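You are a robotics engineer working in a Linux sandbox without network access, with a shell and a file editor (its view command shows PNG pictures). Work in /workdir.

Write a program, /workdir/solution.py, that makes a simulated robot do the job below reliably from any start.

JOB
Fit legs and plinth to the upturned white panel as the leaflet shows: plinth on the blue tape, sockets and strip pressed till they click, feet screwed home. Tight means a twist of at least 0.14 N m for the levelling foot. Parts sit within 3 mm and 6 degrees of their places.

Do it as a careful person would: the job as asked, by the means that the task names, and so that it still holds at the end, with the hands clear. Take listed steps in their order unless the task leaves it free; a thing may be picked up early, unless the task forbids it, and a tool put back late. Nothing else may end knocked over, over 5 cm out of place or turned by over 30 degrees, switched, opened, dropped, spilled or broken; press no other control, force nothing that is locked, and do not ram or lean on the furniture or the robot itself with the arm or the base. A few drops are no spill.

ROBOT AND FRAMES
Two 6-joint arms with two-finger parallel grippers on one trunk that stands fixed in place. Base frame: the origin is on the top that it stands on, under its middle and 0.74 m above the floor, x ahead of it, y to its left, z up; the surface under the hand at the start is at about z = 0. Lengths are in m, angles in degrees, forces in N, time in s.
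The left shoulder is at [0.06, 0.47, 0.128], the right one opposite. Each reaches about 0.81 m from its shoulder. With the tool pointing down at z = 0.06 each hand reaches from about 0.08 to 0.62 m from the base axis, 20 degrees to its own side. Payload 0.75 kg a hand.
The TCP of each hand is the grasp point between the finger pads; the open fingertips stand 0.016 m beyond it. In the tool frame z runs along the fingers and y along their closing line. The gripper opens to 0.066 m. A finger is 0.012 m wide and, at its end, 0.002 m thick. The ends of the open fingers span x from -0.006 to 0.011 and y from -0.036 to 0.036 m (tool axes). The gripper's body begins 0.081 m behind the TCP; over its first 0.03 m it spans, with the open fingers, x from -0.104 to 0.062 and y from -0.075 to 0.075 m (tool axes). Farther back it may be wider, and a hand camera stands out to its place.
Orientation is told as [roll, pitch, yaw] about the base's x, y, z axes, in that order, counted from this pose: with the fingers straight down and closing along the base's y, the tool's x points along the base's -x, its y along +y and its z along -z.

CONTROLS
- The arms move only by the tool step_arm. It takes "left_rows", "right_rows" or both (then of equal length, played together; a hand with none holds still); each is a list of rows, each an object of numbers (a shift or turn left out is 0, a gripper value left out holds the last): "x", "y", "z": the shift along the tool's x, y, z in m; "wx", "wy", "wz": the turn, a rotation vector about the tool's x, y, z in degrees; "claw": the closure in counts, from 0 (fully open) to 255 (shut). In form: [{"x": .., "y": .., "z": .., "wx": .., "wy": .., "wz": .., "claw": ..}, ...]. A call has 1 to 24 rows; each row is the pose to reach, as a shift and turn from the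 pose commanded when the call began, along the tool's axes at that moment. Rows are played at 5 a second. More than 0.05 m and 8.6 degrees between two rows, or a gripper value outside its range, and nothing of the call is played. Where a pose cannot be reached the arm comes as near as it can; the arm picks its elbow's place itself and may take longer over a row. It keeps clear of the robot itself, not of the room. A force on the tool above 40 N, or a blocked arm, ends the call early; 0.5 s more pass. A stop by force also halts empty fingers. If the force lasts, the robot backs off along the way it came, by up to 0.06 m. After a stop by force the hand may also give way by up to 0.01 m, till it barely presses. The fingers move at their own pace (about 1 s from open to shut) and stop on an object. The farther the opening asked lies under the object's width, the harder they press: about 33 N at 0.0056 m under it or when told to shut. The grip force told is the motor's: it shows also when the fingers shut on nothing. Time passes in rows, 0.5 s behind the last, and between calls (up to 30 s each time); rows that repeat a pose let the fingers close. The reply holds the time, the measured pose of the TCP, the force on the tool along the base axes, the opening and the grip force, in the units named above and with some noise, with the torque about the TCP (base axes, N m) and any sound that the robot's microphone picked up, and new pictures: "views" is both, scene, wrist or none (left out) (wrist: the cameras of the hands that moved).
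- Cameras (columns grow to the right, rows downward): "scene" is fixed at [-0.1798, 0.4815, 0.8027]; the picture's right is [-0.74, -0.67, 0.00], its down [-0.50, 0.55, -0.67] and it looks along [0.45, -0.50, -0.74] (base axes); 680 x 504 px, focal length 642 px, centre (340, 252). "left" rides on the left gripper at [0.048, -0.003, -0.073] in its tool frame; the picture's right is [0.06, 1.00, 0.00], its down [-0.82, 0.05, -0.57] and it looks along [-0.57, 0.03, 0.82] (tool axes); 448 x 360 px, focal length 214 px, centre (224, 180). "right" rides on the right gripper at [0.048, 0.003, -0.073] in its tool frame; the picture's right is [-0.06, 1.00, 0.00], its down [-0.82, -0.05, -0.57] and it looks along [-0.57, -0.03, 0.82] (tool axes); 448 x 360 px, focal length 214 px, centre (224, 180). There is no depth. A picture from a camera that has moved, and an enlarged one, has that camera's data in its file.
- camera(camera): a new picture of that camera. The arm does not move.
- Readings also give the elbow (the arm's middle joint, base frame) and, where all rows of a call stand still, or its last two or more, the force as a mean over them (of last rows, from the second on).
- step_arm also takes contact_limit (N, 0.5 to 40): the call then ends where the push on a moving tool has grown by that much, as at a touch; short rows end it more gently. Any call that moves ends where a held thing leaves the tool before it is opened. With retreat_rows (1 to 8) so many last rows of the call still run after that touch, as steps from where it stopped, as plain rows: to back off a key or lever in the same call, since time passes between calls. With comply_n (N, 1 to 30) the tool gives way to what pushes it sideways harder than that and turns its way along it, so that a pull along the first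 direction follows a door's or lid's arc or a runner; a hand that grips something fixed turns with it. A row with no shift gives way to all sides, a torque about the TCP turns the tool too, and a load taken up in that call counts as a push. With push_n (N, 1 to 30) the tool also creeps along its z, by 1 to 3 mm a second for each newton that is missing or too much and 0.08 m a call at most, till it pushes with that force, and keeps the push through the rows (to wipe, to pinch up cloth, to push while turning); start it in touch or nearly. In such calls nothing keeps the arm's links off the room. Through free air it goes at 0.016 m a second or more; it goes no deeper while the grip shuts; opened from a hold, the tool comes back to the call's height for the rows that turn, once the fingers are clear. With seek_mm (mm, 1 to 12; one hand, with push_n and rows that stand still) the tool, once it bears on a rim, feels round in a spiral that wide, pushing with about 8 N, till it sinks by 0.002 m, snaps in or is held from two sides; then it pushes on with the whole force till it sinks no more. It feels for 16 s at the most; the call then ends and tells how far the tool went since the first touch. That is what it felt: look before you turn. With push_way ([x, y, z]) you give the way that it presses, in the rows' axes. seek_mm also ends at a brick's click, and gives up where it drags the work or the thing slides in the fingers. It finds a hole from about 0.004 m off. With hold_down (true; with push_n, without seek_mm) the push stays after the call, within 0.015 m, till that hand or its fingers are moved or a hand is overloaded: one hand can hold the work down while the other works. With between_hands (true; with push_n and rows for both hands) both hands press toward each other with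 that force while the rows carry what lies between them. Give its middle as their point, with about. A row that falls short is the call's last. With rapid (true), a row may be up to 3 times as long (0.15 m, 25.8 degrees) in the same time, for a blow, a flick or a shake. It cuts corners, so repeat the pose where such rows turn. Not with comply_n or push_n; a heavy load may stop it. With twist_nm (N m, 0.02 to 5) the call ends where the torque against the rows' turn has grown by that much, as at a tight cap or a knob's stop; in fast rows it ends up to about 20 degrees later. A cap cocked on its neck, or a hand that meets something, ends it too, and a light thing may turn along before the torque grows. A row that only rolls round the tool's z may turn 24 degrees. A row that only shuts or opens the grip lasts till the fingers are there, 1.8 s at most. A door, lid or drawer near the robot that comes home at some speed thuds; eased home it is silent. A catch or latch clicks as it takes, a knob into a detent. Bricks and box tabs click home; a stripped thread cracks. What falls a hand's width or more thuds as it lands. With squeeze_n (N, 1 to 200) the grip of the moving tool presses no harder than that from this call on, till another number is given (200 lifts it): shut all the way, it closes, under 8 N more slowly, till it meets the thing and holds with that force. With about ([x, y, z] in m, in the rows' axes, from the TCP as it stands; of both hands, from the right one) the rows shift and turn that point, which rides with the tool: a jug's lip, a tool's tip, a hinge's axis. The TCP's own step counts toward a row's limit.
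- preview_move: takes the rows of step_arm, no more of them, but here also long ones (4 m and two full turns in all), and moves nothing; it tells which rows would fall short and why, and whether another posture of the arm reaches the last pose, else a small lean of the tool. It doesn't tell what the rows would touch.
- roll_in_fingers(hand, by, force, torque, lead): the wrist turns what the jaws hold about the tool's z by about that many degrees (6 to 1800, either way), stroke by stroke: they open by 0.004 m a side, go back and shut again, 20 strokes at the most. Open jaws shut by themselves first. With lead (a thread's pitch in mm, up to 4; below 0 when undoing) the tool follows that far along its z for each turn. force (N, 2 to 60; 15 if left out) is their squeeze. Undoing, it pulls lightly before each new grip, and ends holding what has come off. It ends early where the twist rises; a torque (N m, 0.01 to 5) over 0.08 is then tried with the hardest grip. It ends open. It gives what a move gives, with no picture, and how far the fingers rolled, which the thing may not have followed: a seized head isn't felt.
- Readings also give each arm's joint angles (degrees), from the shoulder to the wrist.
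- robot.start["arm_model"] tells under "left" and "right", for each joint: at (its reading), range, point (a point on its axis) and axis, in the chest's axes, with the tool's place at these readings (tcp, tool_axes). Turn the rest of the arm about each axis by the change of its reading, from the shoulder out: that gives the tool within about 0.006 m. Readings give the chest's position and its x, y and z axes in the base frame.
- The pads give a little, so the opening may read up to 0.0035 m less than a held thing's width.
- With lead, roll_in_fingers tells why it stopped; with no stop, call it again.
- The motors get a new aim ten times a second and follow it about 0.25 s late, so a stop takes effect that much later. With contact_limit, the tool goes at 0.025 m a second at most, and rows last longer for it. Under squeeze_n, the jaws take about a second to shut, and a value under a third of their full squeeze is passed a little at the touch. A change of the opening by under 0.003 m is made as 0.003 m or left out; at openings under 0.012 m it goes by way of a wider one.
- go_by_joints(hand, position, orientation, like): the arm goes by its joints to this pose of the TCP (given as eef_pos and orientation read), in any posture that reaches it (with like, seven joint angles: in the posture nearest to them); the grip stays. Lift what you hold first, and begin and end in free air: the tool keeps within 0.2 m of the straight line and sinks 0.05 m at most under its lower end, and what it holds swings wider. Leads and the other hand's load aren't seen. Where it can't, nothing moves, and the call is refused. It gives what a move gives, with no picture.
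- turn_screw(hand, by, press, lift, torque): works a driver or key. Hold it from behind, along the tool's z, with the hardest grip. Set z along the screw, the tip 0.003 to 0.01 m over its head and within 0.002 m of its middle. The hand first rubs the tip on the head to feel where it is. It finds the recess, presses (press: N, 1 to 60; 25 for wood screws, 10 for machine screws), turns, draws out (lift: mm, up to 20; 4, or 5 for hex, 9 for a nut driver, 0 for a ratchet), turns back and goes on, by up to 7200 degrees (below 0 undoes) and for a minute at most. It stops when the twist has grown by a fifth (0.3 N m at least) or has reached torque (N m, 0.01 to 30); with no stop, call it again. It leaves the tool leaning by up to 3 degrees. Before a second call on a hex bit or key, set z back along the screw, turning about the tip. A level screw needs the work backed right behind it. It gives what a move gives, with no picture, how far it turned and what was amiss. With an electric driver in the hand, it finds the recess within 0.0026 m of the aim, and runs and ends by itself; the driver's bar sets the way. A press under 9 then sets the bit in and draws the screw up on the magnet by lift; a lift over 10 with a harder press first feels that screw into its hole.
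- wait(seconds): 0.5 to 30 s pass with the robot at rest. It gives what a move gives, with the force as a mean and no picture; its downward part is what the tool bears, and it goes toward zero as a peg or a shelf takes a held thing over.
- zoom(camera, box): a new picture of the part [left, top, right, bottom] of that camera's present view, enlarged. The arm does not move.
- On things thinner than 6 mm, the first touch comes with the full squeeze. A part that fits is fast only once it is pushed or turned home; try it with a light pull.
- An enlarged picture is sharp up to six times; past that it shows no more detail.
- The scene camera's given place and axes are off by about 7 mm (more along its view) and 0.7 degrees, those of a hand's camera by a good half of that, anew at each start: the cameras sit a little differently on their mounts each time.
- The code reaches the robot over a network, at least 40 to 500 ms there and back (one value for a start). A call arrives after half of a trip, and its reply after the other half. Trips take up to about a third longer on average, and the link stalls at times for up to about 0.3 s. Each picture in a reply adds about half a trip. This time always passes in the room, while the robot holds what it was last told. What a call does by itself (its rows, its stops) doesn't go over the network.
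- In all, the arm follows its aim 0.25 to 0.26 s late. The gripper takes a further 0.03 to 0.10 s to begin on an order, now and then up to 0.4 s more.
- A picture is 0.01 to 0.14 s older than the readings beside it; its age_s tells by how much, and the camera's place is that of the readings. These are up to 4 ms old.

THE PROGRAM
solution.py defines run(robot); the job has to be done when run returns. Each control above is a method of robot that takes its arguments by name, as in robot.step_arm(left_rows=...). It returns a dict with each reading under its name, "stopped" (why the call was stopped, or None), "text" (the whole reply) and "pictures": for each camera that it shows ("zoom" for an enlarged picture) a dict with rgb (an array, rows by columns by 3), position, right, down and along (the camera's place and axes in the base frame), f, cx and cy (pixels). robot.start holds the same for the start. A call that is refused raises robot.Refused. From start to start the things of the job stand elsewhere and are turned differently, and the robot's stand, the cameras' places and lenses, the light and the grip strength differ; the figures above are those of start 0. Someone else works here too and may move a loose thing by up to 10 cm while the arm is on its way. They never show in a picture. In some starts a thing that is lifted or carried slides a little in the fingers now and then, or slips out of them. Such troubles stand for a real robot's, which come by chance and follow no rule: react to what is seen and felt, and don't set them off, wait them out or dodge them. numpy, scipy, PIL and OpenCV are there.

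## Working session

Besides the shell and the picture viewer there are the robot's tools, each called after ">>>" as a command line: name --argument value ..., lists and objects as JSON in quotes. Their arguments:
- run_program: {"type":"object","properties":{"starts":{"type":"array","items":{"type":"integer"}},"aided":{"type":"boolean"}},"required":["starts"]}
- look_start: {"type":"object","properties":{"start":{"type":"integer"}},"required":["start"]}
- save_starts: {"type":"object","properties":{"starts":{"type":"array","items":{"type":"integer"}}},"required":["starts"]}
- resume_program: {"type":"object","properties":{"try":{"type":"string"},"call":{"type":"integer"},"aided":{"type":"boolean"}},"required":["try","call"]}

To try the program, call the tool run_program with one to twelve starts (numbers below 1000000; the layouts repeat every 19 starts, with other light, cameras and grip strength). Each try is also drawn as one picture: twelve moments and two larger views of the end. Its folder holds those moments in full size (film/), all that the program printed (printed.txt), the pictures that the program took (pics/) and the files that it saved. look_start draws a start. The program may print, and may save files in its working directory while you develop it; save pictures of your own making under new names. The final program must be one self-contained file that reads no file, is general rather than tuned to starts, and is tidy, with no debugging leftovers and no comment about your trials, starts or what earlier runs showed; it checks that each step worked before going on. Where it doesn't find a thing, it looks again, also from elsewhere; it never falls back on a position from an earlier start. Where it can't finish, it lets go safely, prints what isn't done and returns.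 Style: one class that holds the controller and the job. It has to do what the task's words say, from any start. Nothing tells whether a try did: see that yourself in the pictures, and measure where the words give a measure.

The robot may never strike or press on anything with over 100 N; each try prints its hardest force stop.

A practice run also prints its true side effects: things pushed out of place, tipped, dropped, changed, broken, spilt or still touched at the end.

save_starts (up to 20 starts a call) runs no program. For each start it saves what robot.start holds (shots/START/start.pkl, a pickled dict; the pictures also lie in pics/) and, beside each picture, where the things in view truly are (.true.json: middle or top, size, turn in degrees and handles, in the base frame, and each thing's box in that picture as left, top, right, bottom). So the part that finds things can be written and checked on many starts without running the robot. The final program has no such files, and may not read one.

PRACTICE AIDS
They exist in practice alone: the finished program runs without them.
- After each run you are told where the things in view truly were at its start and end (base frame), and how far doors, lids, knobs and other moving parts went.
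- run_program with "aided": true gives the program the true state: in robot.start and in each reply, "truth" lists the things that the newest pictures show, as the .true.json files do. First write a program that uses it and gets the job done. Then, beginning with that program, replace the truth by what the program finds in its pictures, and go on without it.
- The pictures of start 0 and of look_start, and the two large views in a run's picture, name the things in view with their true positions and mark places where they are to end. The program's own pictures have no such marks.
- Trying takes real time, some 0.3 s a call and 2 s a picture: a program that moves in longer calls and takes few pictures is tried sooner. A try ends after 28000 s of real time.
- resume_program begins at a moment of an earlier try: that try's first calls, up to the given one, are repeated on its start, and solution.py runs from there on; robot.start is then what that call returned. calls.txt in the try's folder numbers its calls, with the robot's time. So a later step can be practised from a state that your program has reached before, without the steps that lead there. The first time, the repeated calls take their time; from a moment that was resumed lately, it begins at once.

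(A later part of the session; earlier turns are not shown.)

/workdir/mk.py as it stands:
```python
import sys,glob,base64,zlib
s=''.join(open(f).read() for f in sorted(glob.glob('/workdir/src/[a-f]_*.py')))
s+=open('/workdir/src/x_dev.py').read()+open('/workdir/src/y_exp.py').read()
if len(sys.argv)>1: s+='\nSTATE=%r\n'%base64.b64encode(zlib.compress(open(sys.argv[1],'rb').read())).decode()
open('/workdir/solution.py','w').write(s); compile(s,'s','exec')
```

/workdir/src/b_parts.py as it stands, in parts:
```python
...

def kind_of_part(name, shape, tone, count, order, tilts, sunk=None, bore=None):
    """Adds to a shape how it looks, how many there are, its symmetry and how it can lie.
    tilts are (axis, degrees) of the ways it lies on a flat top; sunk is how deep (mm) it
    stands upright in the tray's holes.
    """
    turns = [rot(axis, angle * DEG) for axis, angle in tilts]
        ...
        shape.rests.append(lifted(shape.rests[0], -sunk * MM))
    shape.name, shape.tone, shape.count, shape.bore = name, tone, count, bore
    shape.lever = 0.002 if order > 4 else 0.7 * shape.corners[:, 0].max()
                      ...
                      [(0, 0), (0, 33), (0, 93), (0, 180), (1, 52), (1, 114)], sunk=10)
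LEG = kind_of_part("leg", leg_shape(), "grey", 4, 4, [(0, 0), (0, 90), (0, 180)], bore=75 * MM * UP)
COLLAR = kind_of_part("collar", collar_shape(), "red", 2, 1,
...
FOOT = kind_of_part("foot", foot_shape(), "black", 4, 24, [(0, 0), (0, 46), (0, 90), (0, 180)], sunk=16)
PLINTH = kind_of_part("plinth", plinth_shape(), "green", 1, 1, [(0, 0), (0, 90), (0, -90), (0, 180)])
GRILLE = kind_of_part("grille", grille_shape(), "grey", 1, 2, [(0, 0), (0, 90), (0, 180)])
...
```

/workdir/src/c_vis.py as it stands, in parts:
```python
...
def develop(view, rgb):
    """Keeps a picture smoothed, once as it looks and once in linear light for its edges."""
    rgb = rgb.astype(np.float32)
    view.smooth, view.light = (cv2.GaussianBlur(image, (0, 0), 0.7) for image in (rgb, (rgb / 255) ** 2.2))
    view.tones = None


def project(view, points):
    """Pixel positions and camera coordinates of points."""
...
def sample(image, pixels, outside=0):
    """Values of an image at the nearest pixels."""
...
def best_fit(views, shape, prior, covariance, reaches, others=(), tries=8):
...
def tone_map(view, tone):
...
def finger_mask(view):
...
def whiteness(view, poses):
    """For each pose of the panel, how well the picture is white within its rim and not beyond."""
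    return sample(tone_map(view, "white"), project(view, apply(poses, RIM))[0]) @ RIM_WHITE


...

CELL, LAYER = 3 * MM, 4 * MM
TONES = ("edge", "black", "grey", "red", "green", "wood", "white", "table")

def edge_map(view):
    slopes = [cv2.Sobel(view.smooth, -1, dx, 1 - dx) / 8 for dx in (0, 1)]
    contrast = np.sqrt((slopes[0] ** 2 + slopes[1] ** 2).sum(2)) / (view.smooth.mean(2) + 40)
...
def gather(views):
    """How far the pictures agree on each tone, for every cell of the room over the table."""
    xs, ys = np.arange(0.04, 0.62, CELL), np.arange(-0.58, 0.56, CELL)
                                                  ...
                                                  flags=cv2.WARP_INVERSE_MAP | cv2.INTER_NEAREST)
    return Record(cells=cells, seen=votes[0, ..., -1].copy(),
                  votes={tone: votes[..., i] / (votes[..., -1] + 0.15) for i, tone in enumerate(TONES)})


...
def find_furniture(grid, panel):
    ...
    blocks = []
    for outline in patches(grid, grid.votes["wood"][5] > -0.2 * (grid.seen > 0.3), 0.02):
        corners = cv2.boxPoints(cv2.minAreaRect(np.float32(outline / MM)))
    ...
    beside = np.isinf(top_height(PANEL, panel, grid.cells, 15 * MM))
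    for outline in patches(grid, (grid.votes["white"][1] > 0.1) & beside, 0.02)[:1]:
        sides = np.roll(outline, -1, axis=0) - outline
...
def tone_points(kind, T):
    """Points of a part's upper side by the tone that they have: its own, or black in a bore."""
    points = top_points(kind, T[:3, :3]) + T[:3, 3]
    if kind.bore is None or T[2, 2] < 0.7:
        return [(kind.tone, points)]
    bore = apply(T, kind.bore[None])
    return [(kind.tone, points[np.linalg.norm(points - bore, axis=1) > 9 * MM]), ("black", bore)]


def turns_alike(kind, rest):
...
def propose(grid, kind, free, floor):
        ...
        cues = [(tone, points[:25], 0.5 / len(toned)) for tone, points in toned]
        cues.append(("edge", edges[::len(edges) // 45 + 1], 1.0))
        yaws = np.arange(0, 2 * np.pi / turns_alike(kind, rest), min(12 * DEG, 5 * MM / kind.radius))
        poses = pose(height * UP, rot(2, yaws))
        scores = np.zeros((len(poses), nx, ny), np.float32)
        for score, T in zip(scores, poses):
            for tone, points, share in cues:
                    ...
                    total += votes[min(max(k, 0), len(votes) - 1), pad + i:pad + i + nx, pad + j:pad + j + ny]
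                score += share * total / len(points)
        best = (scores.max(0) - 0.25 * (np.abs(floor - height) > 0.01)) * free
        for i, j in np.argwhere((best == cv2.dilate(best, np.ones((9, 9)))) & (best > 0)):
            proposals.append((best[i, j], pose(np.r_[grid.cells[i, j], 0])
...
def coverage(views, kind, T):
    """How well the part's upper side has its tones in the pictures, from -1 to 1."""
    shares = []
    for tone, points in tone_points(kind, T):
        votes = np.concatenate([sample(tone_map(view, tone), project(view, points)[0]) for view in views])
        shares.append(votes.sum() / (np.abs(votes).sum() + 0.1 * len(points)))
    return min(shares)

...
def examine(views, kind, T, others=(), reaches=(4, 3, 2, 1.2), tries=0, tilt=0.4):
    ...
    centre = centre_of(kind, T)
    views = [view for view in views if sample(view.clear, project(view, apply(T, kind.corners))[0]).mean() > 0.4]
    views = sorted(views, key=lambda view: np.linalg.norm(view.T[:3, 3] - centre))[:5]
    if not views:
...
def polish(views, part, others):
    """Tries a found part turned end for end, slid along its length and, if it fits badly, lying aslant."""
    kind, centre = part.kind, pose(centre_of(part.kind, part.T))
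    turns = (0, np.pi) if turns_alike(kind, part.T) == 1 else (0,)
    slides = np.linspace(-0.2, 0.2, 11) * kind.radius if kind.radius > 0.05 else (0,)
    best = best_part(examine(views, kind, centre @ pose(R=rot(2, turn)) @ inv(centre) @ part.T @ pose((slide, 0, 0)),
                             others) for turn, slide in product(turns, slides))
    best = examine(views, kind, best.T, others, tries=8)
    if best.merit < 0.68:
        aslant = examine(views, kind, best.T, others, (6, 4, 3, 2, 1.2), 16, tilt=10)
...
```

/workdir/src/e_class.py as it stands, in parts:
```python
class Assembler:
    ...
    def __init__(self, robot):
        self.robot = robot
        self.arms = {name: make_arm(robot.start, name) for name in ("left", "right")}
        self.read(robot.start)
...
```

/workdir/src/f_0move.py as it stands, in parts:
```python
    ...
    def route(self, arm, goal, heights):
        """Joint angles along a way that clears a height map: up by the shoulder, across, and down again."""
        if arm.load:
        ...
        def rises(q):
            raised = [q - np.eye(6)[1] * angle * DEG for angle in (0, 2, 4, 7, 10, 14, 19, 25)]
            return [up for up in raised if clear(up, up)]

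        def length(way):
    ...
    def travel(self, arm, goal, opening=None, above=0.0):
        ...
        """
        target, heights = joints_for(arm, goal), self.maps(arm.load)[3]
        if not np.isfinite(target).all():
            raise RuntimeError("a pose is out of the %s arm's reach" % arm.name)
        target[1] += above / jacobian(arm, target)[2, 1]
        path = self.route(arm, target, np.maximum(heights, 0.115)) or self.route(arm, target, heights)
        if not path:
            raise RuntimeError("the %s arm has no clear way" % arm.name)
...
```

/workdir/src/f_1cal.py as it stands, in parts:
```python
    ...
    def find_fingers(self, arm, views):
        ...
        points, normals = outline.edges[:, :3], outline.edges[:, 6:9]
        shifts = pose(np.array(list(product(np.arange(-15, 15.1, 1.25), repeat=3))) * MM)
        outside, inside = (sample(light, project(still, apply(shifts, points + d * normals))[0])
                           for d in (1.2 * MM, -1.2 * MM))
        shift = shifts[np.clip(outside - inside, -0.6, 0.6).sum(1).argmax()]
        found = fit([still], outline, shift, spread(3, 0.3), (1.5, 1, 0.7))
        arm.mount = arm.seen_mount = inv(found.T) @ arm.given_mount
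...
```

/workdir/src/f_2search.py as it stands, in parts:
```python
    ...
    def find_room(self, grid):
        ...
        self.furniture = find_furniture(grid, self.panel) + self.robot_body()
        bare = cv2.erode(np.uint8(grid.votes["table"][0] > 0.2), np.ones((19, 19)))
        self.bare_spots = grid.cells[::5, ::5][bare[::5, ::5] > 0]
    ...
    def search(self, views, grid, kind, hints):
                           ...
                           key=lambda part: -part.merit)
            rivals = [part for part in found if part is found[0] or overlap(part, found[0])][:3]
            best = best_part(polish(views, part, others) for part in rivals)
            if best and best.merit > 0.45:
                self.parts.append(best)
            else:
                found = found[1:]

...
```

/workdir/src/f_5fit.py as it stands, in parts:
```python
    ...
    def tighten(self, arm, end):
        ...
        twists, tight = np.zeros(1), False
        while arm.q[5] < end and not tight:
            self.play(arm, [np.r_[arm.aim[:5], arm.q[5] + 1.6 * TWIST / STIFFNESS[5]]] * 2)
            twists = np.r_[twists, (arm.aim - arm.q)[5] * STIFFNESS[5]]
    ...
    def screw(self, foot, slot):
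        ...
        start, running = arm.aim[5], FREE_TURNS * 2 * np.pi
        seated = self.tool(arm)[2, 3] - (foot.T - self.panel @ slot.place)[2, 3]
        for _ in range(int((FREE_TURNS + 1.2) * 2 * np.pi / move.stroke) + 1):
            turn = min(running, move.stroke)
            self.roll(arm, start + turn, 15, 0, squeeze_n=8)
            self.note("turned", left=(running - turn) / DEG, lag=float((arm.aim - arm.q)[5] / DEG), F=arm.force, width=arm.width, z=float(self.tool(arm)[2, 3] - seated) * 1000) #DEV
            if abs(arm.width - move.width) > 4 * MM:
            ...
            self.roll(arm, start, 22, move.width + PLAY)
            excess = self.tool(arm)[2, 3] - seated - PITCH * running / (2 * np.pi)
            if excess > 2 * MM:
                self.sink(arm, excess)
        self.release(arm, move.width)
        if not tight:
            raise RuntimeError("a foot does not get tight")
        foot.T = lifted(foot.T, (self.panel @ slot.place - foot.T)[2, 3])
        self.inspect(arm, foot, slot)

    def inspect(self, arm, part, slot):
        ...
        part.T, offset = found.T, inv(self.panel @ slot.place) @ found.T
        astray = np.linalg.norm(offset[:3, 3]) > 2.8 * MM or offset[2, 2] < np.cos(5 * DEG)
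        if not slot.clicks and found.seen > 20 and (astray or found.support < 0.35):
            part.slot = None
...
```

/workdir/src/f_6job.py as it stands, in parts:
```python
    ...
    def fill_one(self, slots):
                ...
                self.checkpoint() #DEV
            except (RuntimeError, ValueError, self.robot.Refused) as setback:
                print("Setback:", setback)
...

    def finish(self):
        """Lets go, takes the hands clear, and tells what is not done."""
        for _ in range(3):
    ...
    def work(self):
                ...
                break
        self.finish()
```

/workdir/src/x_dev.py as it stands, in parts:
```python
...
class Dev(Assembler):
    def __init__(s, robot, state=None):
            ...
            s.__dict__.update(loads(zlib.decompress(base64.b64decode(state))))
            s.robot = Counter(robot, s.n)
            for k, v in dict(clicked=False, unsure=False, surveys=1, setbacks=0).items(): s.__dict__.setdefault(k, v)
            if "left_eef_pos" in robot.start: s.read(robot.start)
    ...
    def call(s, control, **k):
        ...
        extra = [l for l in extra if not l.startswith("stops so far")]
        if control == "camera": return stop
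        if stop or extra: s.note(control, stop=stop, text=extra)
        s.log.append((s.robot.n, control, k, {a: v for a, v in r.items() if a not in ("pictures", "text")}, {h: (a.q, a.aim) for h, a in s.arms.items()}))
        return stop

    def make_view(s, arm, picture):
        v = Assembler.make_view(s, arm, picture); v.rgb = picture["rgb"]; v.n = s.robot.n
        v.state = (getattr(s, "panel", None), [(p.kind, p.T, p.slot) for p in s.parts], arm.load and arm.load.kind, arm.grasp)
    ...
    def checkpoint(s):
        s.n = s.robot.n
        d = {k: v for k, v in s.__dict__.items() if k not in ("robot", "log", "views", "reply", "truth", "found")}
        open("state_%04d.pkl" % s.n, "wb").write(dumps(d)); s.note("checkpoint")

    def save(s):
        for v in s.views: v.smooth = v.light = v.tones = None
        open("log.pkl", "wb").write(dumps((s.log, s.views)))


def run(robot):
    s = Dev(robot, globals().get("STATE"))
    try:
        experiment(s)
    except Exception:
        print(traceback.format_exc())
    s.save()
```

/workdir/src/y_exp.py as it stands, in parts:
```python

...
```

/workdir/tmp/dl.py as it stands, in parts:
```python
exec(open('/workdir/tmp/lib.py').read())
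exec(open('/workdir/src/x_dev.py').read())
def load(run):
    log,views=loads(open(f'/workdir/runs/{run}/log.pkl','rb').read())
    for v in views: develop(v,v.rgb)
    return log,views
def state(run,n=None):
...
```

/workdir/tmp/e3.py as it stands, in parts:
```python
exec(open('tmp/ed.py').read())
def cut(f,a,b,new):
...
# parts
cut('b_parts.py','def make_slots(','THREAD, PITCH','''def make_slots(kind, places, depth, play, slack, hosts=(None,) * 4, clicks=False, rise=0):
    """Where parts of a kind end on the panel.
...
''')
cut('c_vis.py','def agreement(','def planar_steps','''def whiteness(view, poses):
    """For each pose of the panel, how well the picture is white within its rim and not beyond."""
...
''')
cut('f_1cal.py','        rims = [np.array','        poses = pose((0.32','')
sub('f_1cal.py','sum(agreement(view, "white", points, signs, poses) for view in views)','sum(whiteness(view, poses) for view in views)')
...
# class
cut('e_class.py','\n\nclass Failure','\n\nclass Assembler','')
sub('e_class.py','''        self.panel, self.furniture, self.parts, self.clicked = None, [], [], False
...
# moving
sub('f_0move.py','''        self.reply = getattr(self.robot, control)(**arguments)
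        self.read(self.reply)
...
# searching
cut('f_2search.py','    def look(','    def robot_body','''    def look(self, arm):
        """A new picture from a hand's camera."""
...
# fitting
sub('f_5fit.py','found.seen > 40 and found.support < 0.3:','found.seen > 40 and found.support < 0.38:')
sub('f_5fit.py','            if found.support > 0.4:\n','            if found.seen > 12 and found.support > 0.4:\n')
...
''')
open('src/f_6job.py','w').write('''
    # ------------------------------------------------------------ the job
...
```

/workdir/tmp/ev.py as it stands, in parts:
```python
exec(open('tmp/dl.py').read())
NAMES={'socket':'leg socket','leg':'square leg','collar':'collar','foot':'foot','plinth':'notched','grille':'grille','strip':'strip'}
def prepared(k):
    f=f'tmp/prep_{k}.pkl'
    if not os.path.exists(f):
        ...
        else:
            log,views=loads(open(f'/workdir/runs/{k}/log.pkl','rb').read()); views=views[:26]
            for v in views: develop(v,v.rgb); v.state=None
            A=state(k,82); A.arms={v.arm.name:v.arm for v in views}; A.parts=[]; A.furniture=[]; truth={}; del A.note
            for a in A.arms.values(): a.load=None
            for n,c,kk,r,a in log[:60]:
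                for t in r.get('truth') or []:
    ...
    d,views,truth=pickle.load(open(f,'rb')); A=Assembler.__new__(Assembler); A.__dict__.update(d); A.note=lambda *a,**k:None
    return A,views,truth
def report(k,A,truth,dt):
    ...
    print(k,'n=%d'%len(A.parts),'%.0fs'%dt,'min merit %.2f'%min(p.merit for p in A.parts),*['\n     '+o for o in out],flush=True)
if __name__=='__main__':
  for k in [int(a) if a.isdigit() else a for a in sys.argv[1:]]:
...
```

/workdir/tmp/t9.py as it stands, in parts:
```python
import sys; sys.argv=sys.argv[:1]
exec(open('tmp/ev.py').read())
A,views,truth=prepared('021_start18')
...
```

```bash
cd /workdir && export OMP_NUM_THREADS=1 OPENBLAS_NUM_THREADS=1; python3 - <<'E'
exec(open('tmp/ed.py').read())
# examine: single close-up view is always used
sub('c_vis.py','''    views = [view for view in views if sample(view.clear, project(view, apply(T, kind.corners))[0]).mean() > 0.4]
''','''    views = [view for view in views if len(views) == 1
             or sample(view.clear, project(view, apply(T, kind.corners))[0]).mean() > 0.4]
''')
# no poses inside a tray
sub('c_vis.py','''        best = (scores.max(0) - 0.25 * (np.abs(floor - height) > 0.01)) * free
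''','''        showing = floor + 8 * MM < height + apply(rest, kind.corners)[:, 2].max()
        best = (scores.max(0) - 0.25 * (np.abs(floor - height) > 0.01)) * (free & showing)
''')
sub('c_vis.py','''    """Tries a found part turned end for end, slid along its length and, if it fits badly, lying aslant."""
    kind, centre = part.kind, pose(centre_of(part.kind, part.T))
    turns = (0, np.pi) if turns_alike(kind, part.T) == 1 else (0,)
    slides = np.linspace(-0.2, 0.2, 11) * kind.radius if kind.radius > 0.05 else (0,)
''','''    """Tries a found part turned end for end and slid along its length.

    One that fits badly is also tried on its other sides, if it is long, and lying aslant.
    """
    kind, long = part.kind, part.kind.radius > 0.05
    if long and part.merit < GOOD_FIT:
        spot = upright(pose(centre_of(kind, part.T) * [1, 1, 0], part.T[:3, :3]))
        part = best_part([part] + [examine(views, kind, spot @ pose((0, aside * MM, height)) @ rest, others)
                                   for aside, height, rest in product(range(-8, 9, 4), (0, TRAY_TOP), kind.rests)])
    centre = pose(centre_of(kind, part.T))
    turns = (0, np.pi) if turns_alike(kind, part.T) == 1 else (0,)
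    slides = np.linspace(-0.2, 0.2, 11) * kind.radius if long else (0,)
''')
sub('c_vis.py','if best.merit < 0.68:','if best.merit < GOOD_FIT:')
sub('c_vis.py','CELL, LAYER = 3 * MM, 4 * MM\n','CELL, LAYER, GOOD_FIT = 3 * MM, 4 * MM, 0.68\n')
sub('c_vis.py','''    return Record(cells=cells, seen=votes[0, ..., -1].copy(),
                  votes={tone: votes[..., i] / (votes[..., -1] + 0.15) for i, tone in enumerate(TONES)})
''','''    votes[..., :-1] /= votes[..., -1:] + 0.15
    return Record(cells=cells, seen=votes[0, ..., -1], votes=dict(zip(TONES, np.moveaxis(votes, -1, 0))))
''')
sub('f_2search.py','''            rivals = [part for part in found if part is found[0] or overlap(part, found[0])][:3]
            best = best_part(polish(views, part, others) for part in rivals)
''','''            rivals = [part for part in found if part is found[0] or overlap(part, found[0])][:3]
            best = best_part(polish(views, part, others) for part in rivals)
            if best and best.merit < GOOD_FIT:
                rivals = [part for part in found if not overlap(part, found[0])][:3]
                best = best_part([best] + [polish(views, part, others) for part in rivals])
''')
# routes
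sub('f_0move.py','''            raised = [q - np.eye(6)[1] * angle * DEG for angle in (0, 2, 4, 7, 10, 14, 19, 25)]
            return [up for up in raised if clear(up, up)]
''','''            swung = [q - np.eye(6)[1] * angle * DEG for angle in (0, 2, 4, 7, 10, 14, 19, 25)]
            straight = [joints_for(arm, lifted(tool_at(arm, q), height)) for height in (0.03, 0.06, 0.09, 0.13)]
            return [up for up in swung + [up for up in straight if np.isfinite(strain(arm, up))] if clear(up, up)]
''')
sub('f_0move.py','a way that clears a height map: up by the shoulder, across, and down again.','a way that clears a height map: up, across, and down again.')
sub('f_0move.py','''        target, heights = joints_for(arm, goal), self.maps(arm.load)[3]
''','''        target, maps = joints_for(arm, goal), self.maps(arm.load)
''')
sub('f_0move.py','''        path = self.route(arm, target, np.maximum(heights, 0.115)) or self.route(arm, target, heights)
''','''        path = (self.route(arm, target, np.maximum(maps[3], 0.115)) or self.route(arm, target, maps[3])
                or self.route(arm, target, maps[2]))
''')
# screwing
sub('f_5fit.py','''        while arm.q[5] < end and not tight:
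''','''        while arm.q[5] < end and arm.width > FOOT.widths[0] - 4 * MM and not tight:
''')
sub('f_5fit.py','''        seated = self.tool(arm)[2, 3] - (foot.T - self.panel @ slot.place)[2, 3]
''','''        foot.T = lifted(foot.T, (self.panel @ slot.place - foot.T)[2, 3])
''')
sub('f_5fit.py','''z=float(self.tool(arm)[2, 3] - seated) * 1000)''','''at=(self.tool(arm) - foot.T @ move.grasp)[:3, 3] * 1000)''')
sub('f_5fit.py','''            excess = self.tool(arm)[2, 3] - seated - PITCH * running / (2 * np.pi)
            if excess > 2 * MM:
                self.sink(arm, excess)
''','''            self.align(arm, lifted(foot.T, PITCH * running / (2 * np.pi)) @ move.grasp, 9 * MM * UP, 1.8)
''')
sub('f_5fit.py','''            raise RuntimeError("a foot does not get tight")
        foot.T = lifted(foot.T, (self.panel @ slot.place - foot.T)[2, 3])
''','''            raise RuntimeError("a foot does not get tight")
''')
sub('f_5fit.py','''        astray = np.linalg.norm(offset[:3, 3]) > 2.8 * MM or offset[2, 2] < np.cos(5 * DEG)
''','''        astray = np.linalg.norm(offset[:3, 3] / [5, 5, 2.8]) > MM or offset[2, 2] < np.cos(5 * DEG)
''')
# centring
sub('f_6job.py','''    def finish(self):
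''','''    def plinth_offset(self):
        """How far the plinth stands from its place, within its play on the collars, seen from all sides."""
        views, slot = self.survey(), PLINTHS[0]
        self.track_panel(views)
        plinth, place = self.filling(slot), self.panel @ slot.place
        found = best_fit(views, PLINTH, place, 4 * slot.slack, (3, 2, 1.2, 0.8), self.neighbours(plinth), 4)
        self.review(views) #DEV
        if found.support < 0.45:
            raise RuntimeError("the plinth cannot be made out")
        for slot in PLINTHS + GRILLES + STRIPS:
            self.filling(slot).T = found.T @ inv(place) @ self.panel @ slot.place
        return (found.T - place)[:3, 3] * [1, 1, 0]

    def shift_plinth(self, shift):
        """Slides the plinth over the panel, holding it by the strip."""
        move = min(self.moves_for(self.filling(STRIPS[0]), STRIPS, False), key=lambda move: move.cost)
        self.reach_for(move)
        arm, hold = move.arm, move.part.T @ move.grasp
        try:
            self.open_to(arm, 0, squeeze_n=200)
            hold = hold @ pose(diff(hold, self.tool(arm))[:3] * [1, 0, 1])
            foot_line = (inv(hold) @ self.filling(PLINTHS[0]).T)[:3, 3]
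            self.align(arm, pose(shift) @ hold, foot_line, 0.4)
            self.note("shifted", miss=diff(pose(shift) @ hold @ pose(foot_line), self.tool(arm) @ pose(foot_line)), F=arm.force) #DEV
        finally:
            self.release(arm, move.width)

    def centre_plinth(self):
        """Brings the plinth, with grille and strip, to the middle of its play."""
        for _ in range(4):
            try:
                offset = self.plinth_offset()
                print("The plinth stands %.1f mm from its place." % (np.linalg.norm(offset) / MM))
                if np.linalg.norm(offset) < 1.3 * MM:
                    return
                self.shift_plinth(-offset)
            except self.troubles as setback:
                print("Setback:", setback)
                self.note("SETBACK", why=traceback.format_exc()[-600:]) #DEV

    def finish(self):
''')
s=open('src/f_6job.py').read().replace('(RuntimeError, ValueError, self.robot.Refused)','self.troubles'); open('src/f_6job.py','w').write(s)
sub('f_6job.py','''                break
        self.finish()''','''                break
        else:
            self.centre_plinth()
        self.finish()''')
sub('e_class.py','''        self.robot = robot
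''','''        self.robot, self.troubles = robot, (RuntimeError, ValueError, robot.Refused)
''')
# dev logger
sub('x_dev.py','''            s.robot = Counter(robot, s.n)
''','''            s.robot = Counter(robot, s.n); s.troubles = (RuntimeError, ValueError, robot.Refused)
''')
sub('x_dev.py','''        if control == "camera": return stop
''','''        if control == "camera":
            s.truth.update({t["name"]: t for t in r.get("truth") or [] if "centre" in t})
            return stop
''')
sub('x_dev.py','''if a not in ("pictures", "text")}''','''if a not in ("pictures", "text", "truth")}''')
sub('x_dev.py','''v = Assembler.make_view(s, arm, picture); v.rgb = picture["rgb"]; v.n''','''v = Assembler.make_view(s, arm, picture); v.n''')
sub('x_dev.py','''if k not in ("robot", "log",''','''if k not in ("troubles", "robot", "log",''')
sub('x_dev.py','''s.note("checkpoint")
''','''s.note("checkpoint")
        s.save()

    def review(s, views):
        for part in s.parts:
            place = s.panel @ part.slot.place
            if part.kind in (PLINTH, GRILLE, STRIP, COLLAR):
                f = best_fit(views, part.kind, place, 4 * part.slot.slack, (3, 2, 1.2, 0.8), s.neighbours(part), 4)
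                s.note("review " + part.kind.name, support=f.support, n=f.seen, off=diff(place, f.T))
        P = s.truth.get("slim unit floor panel")
        for name, t in s.truth.items():
            if P and ("plinth" in name and "collar" not in name or "grille" in name):
                s.note("true " + name, rel=(np.array(t["centre"]) - P["centre"]) @ s.panel[:3, :3] * 1000)
''')
sub('x_dev.py','v.smooth = v.light = v.tones = None','v.smooth = v.light = v.tones = v.clear = None')
s=open('tmp/dl.py').read().replace('''    for v in views: develop(v,v.rgb)
    return log,views''','''    pm=picmap(run)
    for v in views:
        if keep is None or keep(v.n):
            if not hasattr(v,'rgb'): v.rgb=loadpic(pm[v.n])['rgb']
            develop(v,v.rgb); v.clear=finger_mask(v)
    return log,[v for v in views if keep is None or keep(v.n)]''').replace('def load(run):','def load(run,keep=None):')
open('tmp/dl.py','w').write(s)
open('tmp/v.py','w').write('''exec(open('tmp/dl.py').read())
run=sys.argv[1]; ns=[int(a) for a in sys.argv[3:]]; sc=float(sys.argv[2]); log,vs=load(run,lambda n:n in ns)
tile([shown(v,sc,0.7) for v in vs],min(len(vs),2 if sc>1.2 else 3))
''')
s=open('tmp/ev.py').read()
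s=s.replace('''            log,views=loads(open(f'/workdir/runs/{k}/log.pkl','rb').read()); views=views[:26]
            for v in views: develop(v,v.rgb); v.state=None
            A=state(k,82);''','''            n0=int(sorted(glob.glob(f'runs/{k}/state_*.pkl'))[0][-8:-4]); log,views=load(k,lambda n:n<=n0)
            for v in views: v.state=None
            A=state(k,n0);''').replace("for n,c,kk,r,a in log[:60]:","for n,c,kk,r,a in log[:58]:")
open('tmp/ev.py','w').write(s)
E
python3 mk.py; (/usr/bin/time -v python3 tmp/ev.py 023_start2 023_start4 023_start6 17 2>&1 | grep -v -P "^\t(?!Maximum res)" > tmp/o1 &  python3 tmp/ev.py 023_start15 023_start11 023_start17 1 > tmp/o2 2>&1; wait); cat tmp/o1 tmp/o2
```

```text
bash: line 477: /usr/bin/time: No such file or directory
023_start15 n=17 84s min merit 0.73
023_start11 n=17 77s min merit 0.71
023_start17 n=17 73s min merit 0.60 
     plinth m=0.82 e=[-0.2 -5.9  0.1] tilt 0/0 at [ 352. -465.   66.] 
     strip:notruth 0.70 [362. 301.  40.] 
     socket m=0.60 e=[ 0.2  2.8 -3.9] tilt 0/17 at [280. 366.  20.]
1 n=17 77s min merit 0.64 
     plinth m=0.86 e=[ 0.2 -6.5  1. ] tilt 0/0 at [ 331. -422.   67.]
```

```bash
cd /workdir && export OMP_NUM_THREADS=1 OPENBLAS_NUM_THREADS=1; python3 - <<'E'
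exec(open('tmp/ed.py').read())
sub('c_vis.py','''    """Points of a part's upper side by the tone that they have: its own, or black in a bore."""
    points = top_points(kind, T[:3, :3]) + T[:3, 3]
    if kind.bore is None or T[2, 2] < 0.7:
        return [(kind.tone, points)]
    bore = apply(T, kind.bore[None])
    return [(kind.tone, points[np.linalg.norm(points - bore, axis=1) > 9 * MM]), ("black", bore)]
''','''    """Points of a part by the tone that they have: its own on its upper side, black on its dark spots."""
    points = top_points(kind, T[:3, :3]) + T[:3, 3]
    if kind.dark is None or T[2, 2] < 0.7:
        return [(kind.tone, points)]
    dark = apply(T, kind.dark * MM)
    return [(kind.tone, points[np.linalg.norm(points[:, None] - dark, axis=2).min(1) > 9 * MM]), ("black", dark)]
''')
sub('c_vis.py','''        votes = np.concatenate([sample(tone_map(view, tone), project(view, points)[0]) for view in views])
''','''        votes = np.concatenate([sample(tone_map(view, tone), project(view, points)[0])
                                * ~hidden(kind, T, view.T[:3, 3], points, -1.5 * MM) for view in views])
''')
sub('c_vis.py','''"""How well the part's upper side has its tones in the pictures, from -1 to 1."""''','''"""How well the part has its tones in the pictures, from -1 to 1."""''')
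sub('c_vis.py','''    centre = pose(centre_of(kind, part.T))
''','''    centre = pose(apply(part.T, kind.middle[None] * UP)[0])
''')
sub('b_parts.py','sunk=None, bore=None):','sunk=None, dark=None):')
sub('b_parts.py','''    stands upright in the tray's holes.
''','''    stands upright in the tray's holes; dark are black spots (mm) that tell which way round it is.
''')
sub('b_parts.py','shape.count, shape.bore = name, tone, count, bore','shape.count, shape.dark = name, tone, count, dark')
sub('b_parts.py','bore=75 * MM * UP)','dark=75 * UP[None])')
sub('b_parts.py','''"green", 1, 1, [(0, 0), (0, 90), (0, -90), (0, 180)])''','''"green", 1, 1, [(0, 0), (0, 90), (0, -90), (0, 180)],
                      dark=box((-100, -80, 80, 100), (14,), (32, 48)))''')
E
cat > tmp/t7.py <<'E'
exec(open('tmp/ev.py').read().replace("__name__=='__main__'","0"))
for k in [int(a) if a.isdigit() else a for a in sys.argv[1:]]:
    A,views,truth=prepared(k); grid=gather(views); A.find_room(grid); A.search(views,grid,PLINTH,[])
    p=A.parts[0]; q=examine(views,PLINTH,p.T@pose(R=rot(2,np.pi)),tries=4)
    print(k,'yaw %.0f'%(np.arctan2(p.T[1,0],p.T[0,0])/DEG),'merit %.2f flipped %.2f'%(p.merit,q.merit),flush=True)
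import resource; print(resource.getrusage(resource.RUSAGE_SELF).ru_maxrss/1e3)
E
(python3 tmp/t7.py 1 2 4 11 13 14 17 18 > tmp/o1 2>&1 &  python3 tmp/t7.py 016_start2 021_start1 021_start4 021_start18 023_start15 023_start11 023_start17 023_start2 023_start4 023_start6 > tmp/o2 2>&1; wait); cat tmp/o1 tmp/o2
```

```text
1 yaw -2 merit 0.82 flipped 0.74
2 yaw 1 merit 0.80 flipped 0.77
4 yaw -0 merit 0.80 flipped 0.75
11 yaw -0 merit 0.81 flipped 0.72
13 yaw -0 merit 0.79 flipped 0.75
14 yaw 0 merit 0.83 flipped 0.76
17 yaw -1 merit 0.81 flipped 0.78
18 yaw 1 merit 0.77 flipped 0.74
534.86
016_start2 yaw 1 merit 0.78 flipped 0.35
021_start1 yaw -2 merit 0.85 flipped 0.43
021_start4 yaw -1 merit 0.74 flipped 0.42
021_start18 yaw 1 merit 0.81 flipped 0.40
023_start15 yaw 0 merit 0.83 flipped 0.43
023_start11 yaw -0 merit 0.84 flipped 0.40
023_start17 yaw -1 merit 0.78 flipped 0.40
023_start2 yaw 1 merit 0.78 flipped 0.34
023_start4 yaw -1 merit 0.82 flipped 0.39
023_start6 yaw 0 merit 0.84 flipped 0.41
683.296
```

```bash
cd /workdir && export OMP_NUM_THREADS=1 OPENBLAS_NUM_THREADS=1; ls -la tmp/prep_*; cat > tmp/t7b.py <<'E'
exec(open('tmp/ev.py').read().replace("__name__=='__main__'","0"))
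ims=[]
for k in [2,'023_start2']:
    A,views,truth=prepared(k); grid=gather(views); A.find_room(grid); A.search(views,grid,PLINTH,[])
    p=A.parts[0]; q=examine(views,PLINTH,p.T@pose(R=rot(2,np.pi)),tries=4)
    for T in (p.T,q.T):
        vs=[v for v in views if sample(v.clear, project(v, apply(T, PLINTH.corners))[0]).mean() > 0.4]
        vs=sorted(vs,key=lambda v: np.linalg.norm(v.T[:3, 3] - centre_of(PLINTH,T)))[:5]
        print(k,T[:3,3]*1000,T[:3,0],coverage(vs,PLINTH,T))
        pts=tone_points(PLINTH,T)[1][1]
        for v in vs: print('   ',v.T[:3,3]*1000,sample(tone_map(v,'black'),project(v,pts)[0])*~hidden(PLINTH,T,v.T[:3,3],pts,-1.5*MM))
E
python3 tmp/t7b.py
```

```text
-rw-r--r-- 1 agent agent 104867698 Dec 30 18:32 tmp/prep_016_start2.pkl
-rw-r--r-- 1 agent agent 104865677 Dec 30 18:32 tmp/prep_021_start1.pkl
-rw-r--r-- 1 agent agent 104866858 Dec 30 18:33 tmp/prep_021_start18.pkl
-rw-r--r-- 1 agent agent 104866642 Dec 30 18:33 tmp/prep_021_start4.pkl
-rw-r--r-- 1 agent agent 104866520 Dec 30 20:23 tmp/prep_023_start11.pkl
-rw-r--r-- 1 agent agent 104867258 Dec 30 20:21 tmp/prep_023_start15.pkl
-rw-r--r-- 1 agent agent 104866610 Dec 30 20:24 tmp/prep_023_start17.pkl
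-rw-r--r-- 1 agent agent 104868523 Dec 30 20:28 tmp/prep_023_start2.pkl
-rw-r--r-- 1 agent agent 104867616 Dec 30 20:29 tmp/prep_023_start4.pkl
-rw-r--r-- 1 agent agent 104867579 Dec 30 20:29 tmp/prep_023_start6.pkl
-rw-r--r-- 1 agent agent  88725468 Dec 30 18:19 tmp/prep_1.pkl
-rw-r--r-- 1 agent agent  88725151 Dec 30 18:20 tmp/prep_11.pkl
-rw-r--r-- 1 agent agent  88726342 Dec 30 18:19 tmp/prep_13.pkl
-rw-r--r-- 1 agent agent  88725151 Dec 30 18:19 tmp/prep_14.pkl
-rw-r--r-- 1 agent agent  88725316 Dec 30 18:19 tmp/prep_17.pkl
-rw-r--r-- 1 agent agent  88725151 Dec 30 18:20 tmp/prep_18.pkl
-rw-r--r-- 1 agent agent  88725151 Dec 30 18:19 tmp/prep_2.pkl
-rw-r--r-- 1 agent agent  88725316 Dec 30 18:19 tmp/prep_4.pkl
2 [ 347.6 -355.8   21.9] [ 1.  0. -0.] 0.41666666666666663
    [ 310.1 -265.8  327.5] [ 0  0  0  0 -1  1 -1  1]
    [ 335.2 -242.3  340.2] [-1  1  1  1 -1  1 -1  1]
    [ 292.5 -181.7  301.6] [1 1 1 1 0 0 0 0]
    [ 120.  -268.2  329.6] [ 1  1 -1  1 -1  1 -1  1]
    [357.5 -24.3 235.5] [1 0 1 0 1 0 1 0]
2 [ 347.6 -355.7   22. ] [-1. -0.  0.] 0.0
    [ 335.2 -242.3  340.2] [0 0 0 0 0 0 0 0]
    [ 292.5 -181.7  301.6] [0 0 0 0 0 0 0 0]
    [ 120.  -268.2  329.6] [0 0 0 0 0 0 0 0]
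023_start2 [ 347.6 -355.6   22.1] [ 1.  0. -0.] 0.2631578947368421
    [ 297.8 -297.5  343.9] [ 0  0  0  0 -1 -1 -1 -1]
    [ 292.1 -183.1  309.7] [1 1 1 1 0 0 0 0]
    [ 346.5 -464.6  350.2] [0 0 0 0 0 0 0 0]
    [ 345.  -334.   371.8] [ 1  1 -1 -1 -1  1  1 -1]
    [ 326.8 -206.3  356.2] [1 1 1 1 1 1 0 0]
023_start2 [ 347.6 -355.7   22.1] [-1. -0.  0.] -0.9523809523809523
    [ 297.8 -297.5  343.9] [0 0 0 0 0 0 0 0]
    [ 346.5 -464.6  350.2] [-1 -1 -1 -1 -1 -1 -1 -1]
    [ 292.1 -183.1  309.7] [0 0 0 0 0 0 0 0]
    [ 345.  -334.   371.8] [-1 -1 -1 -1 -1 -1 -1 -1]
    [ 326.8 -206.3  356.2] [0 0 0 0 0 0 0 0]
```

```bash
cd /workdir && export OMP_NUM_THREADS=1 OPENBLAS_NUM_THREADS=1; cat > tmp/t5.py <<'E'
exec(open('tmp/dl.py').read())
A=state('023_start17',132); arm=A.arms['right']
A.follow=lambda arm,path,opening: print(len(path),np.array([tool_at(arm,q)[:3,3] for q in path])[::2]*1000)
A.travel(arm,lifted(A.panel@SOCKETS[3].place,0.022)@arm.grasp,above=0.05)
E
python3 tmp/t5.py; (python3 tmp/ev.py 023_start2 023_start4 023_start6 17 2 > tmp/o1 2>&1 &  sleep 2; python3 tmp/ev.py 023_start15 023_start11 023_start17 1 021_start18 > tmp/o2 2>&1; wait); cat tmp/o1 tmp/o2
```

```text
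24 [[ 185.  -368.5   98.6]
 [ 184.5 -368.5  158. ]
 [ 207.2 -346.6  165. ]
 [ 230.8 -325.   170.8]
 [ 255.5 -303.6  175.2]
 [ 280.9 -282.8  178.2]
 [ 307.1 -262.6  179.9]
 [ 333.9 -243.2  180.2]
 [ 361.  -224.7  179.1]
 [ 388.5 -207.2  176.6]
 [ 416.2 -190.9  172.7]
 [ 421.2 -187.4  125.7]]
023_start2 n=17 91s min merit 0.65 
     strip:notruth 0.65 [329. 409.  40.]
023_start4 n=17 73s min merit 0.74 
     strip:notruth 0.86 [327. 350.  41.]
023_start6 n=17 72s min merit 0.73 
     strip:notruth 0.76 [353. 346.  41.]
17 n=17 73s min merit 0.67 
     strip:notruth 0.76 [363. 301.  40.]
2 n=17 75s min merit 0.68 
     strip:notruth 0.68 [329. 410.  40.]
023_start15 n=17 81s min merit 0.73
023_start11 n=17 71s min merit 0.71
023_start17 n=17 79s min merit 0.65 
     strip:notruth 0.70 [362. 301.  40.] 
     socket m=0.65 e=[ 0.4  2.4 -3.3] tilt 6/17 at [280. 365.  21.]
1 n=17 77s min merit 0.64
021_start18 n=17 70s min merit 0.65
```

```bash
cd /workdir && export OMP_NUM_THREADS=1 OPENBLAS_NUM_THREADS=1; python3 - <<'E'
exec(open('tmp/ed.py').read())
sub('c_vis.py','''    rgb = rgb.astype(np.float32)
    view.smooth, view.light = (cv2.GaussianBlur(image, (0, 0), 0.7) for image in (rgb, (rgb / 255) ** 2.2))
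''','''    view.smooth, view.light = (cv2.GaussianBlur(image, (0, 0), 0.7)
                               for image in (np.uint8(rgb), np.float32(rgb / 255) ** 2.2))
''')
sub('c_vis.py','cv2.Sobel(view.smooth, -1, dx, 1 - dx)','cv2.Sobel(view.smooth, cv2.CV_32F, dx, 1 - dx)')
sub('c_vis.py','''    return sample(tone_map(view, "white"), project(view, apply(poses, RIM))[0]) @ RIM_WHITE
''','''    white = tone_map(view, "white")
    return np.concatenate([sample(white, project(view, apply(some, RIM))[0]) @ RIM_WHITE
                           for some in np.array_split(poses, 16)])
''')
sub('c_vis.py','''    return Record(cells=cells, seen=votes[0, ..., -1], votes=dict(zip(TONES, np.moveaxis(votes, -1, 0))))
''','''    return Record(cells=cells, seen=votes[0, ..., -1].copy(),
                  votes={tone: np.int8(100 * votes[..., i]) for i, tone in enumerate(TONES)})
''')
sub('c_vis.py','''"""How far the pictures agree on each tone, for every cell of the room over the table."""''','''"""How far the pictures agree on each tone, from -100 to 100, for every cell of the room over the table."""''')
sub('c_vis.py','grid.votes["wood"][5] > -0.2 * (grid.seen > 0.3)','grid.votes["wood"][5] > -20 * (grid.seen > 0.3)')
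sub('c_vis.py','grid.votes["white"][1] > 0.1','grid.votes["white"][1] > 10')
sub('f_2search.py','grid.votes["table"][0] > 0.2','grid.votes["table"][0] > 20')
sub('c_vis.py','''        scores = np.zeros((len(poses), nx, ny), np.float32)
''','''        scores = np.zeros((len(poses), nx, ny), np.int16)
''')
sub('c_vis.py','score += share * total / len(points)','score += np.int16(10 * share * total / len(points))')
sub('c_vis.py','best = (scores.max(0) - 0.25 * (np.abs','best = (scores.max(0) / 1000 - 0.25 * (np.abs')
sub('c_vis.py','cues.append(("edge", edges[::len(edges) // 45 + 1], 1.0))','cues.append(("edge", edges[::len(edges) // 45 + 1], 1.0))')
sub('f_1cal.py','''        shifts = pose(np.array(list(product(np.arange(-15, 15.1, 1.25), repeat=3))) * MM)
        outside, inside = (sample(light, project(still, apply(shifts, points + d * normals))[0])
                           for d in (1.2 * MM, -1.2 * MM))
        shift = shifts[np.clip(outside - inside, -0.6, 0.6).sum(1).argmax()]
''','''
        def contrast(poses):
            outside, inside = (sample(light, project(still, apply(poses, points + d * normals))[0])
                               for d in (1.2 * MM, -1.2 * MM))
            return np.clip(outside - inside, -0.6, 0.6).sum(1)

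        shifts = pose(np.array(list(product(np.arange(-15, 15.1, 1.25), repeat=3))) * MM)
        shift = shifts[np.concatenate([contrast(some) for some in np.array_split(shifts, 16)]).argmax()]
''')
s=open('tmp/ev.py').read().replace("    return A,views,truth","    for v in views: v.smooth=np.uint8(v.smooth+0.5)\n    return A,views,truth"); open('tmp/ev.py','w').write(s)
E
sed -n '/^def propose/,/^def coverage/p' src/c_vis.py; (python3 tmp/t8.py > tmp/o1 2>&1 &  sleep 2; python3 tmp/ev.py 023_start15 023_start17 > tmp/o2 2>&1; wait); cat tmp/o1 tmp/o2
```

```text
def propose(grid, kind, free, floor):
    """Likely resting poses of a kind of part over the free cells, the best first.

    floor is the height of what a part would lie on at each cell.
    """
    pad, (nx, ny) = int(kind.radius / CELL) + 2, grid.cells.shape[:2]
    maps = {tone: np.pad(grid.votes[tone], ((0, 0), (pad, pad), (pad, pad)))
            for tone in (kind.tone, "black", "edge")}
    proposals = []
    for rest, height in product(kind.rests, (0, 0.02)):
        edges = kind.edges[kind.edges[:, 10] == 0]
        probes = apply(rest, edges[:, :3] + (edges[:, 9:10] + 0.5 * MM) * edges[:, 6:9])
        edges = apply(rest, edges[~hidden(kind, rest, 0.25 * UP, probes), :3])
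        toned = tone_points(kind, rest)
        cues = [(tone, points[:25], 0.5 / len(toned)) for tone, points in toned]
        cues.append(("edge", edges[::len(edges) // 45 + 1], 1.0))
        yaws = np.arange(0, 2 * np.pi / turns_alike(kind, rest), min(12 * DEG, 5 * MM / kind.radius))
        poses = pose(height * UP, rot(2, yaws))
        scores = np.zeros((len(poses), nx, ny), np.int16)
        for score, T in zip(scores, poses):
            for tone, points, share in cues:
                total, votes = np.zeros_like(score), maps[tone]
                for i, j, k in np.rint(apply(T, points) / [CELL, CELL, LAYER]).astype(int):
                    total += votes[min(max(k, 0), len(votes) - 1), pad + i:pad + i + nx, pad + j:pad + j + ny]
                score += np.int16(10 * share * total / len(points))
        showing = floor + 8 * MM < height + apply(rest, kind.corners)[:, 2].max()
        best = (scores.max(0) / 1000 - 0.25 * (np.abs(floor - height) > 0.01)) * (free & showing)
        for i, j in np.argwhere((best == cv2.dilate(best, np.ones((9, 9)))) & (best > 0)):
            proposals.append((best[i, j], pose(np.r_[grid.cells[i, j], 0])
                              @ poses[scores[:, i, j].argmax()] @ rest))
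    return [T for _, T in sorted(proposals, key=lambda proposal: -proposal[0])]


def coverage(views, kind, T):
after import 99.204 99.104
views 166.324
fingers kept 2 peak 61 rss 187.82 0s
panel kept 31 peak 41 rss 211.9 3s
track kept 0 peak 12 rss 211.968 2s
gather kept 20 peak 123 rss 239.928 1s
room kept 0 peak 8 rss 240.456 0s
plinth kept 0 peak 67 rss 242.124 18s
collar kept 0 peak 23 rss 252.392 14s
move kept 0 peak 54 rss 287.392 0s
move kept 0 peak 76 rss 251.084 1s
foot kept 0 peak 23 rss 252.912 54s
move kept 0 peak 79 rss 255.564 4s
023_start15 n=17 82s min merit 0.73
023_start17 n=17 78s min merit 0.65 
     strip:notruth 0.70 [362. 301.  40.] 
     socket m=0.65 e=[ 0.3  2.4 -3.2] tilt 6/17 at [280. 365.  21.]
```

```bash
cd /workdir && python3 mk.py && rm -f runs/023_start{6,17}/log.pkl
```

```text
(no output)
```

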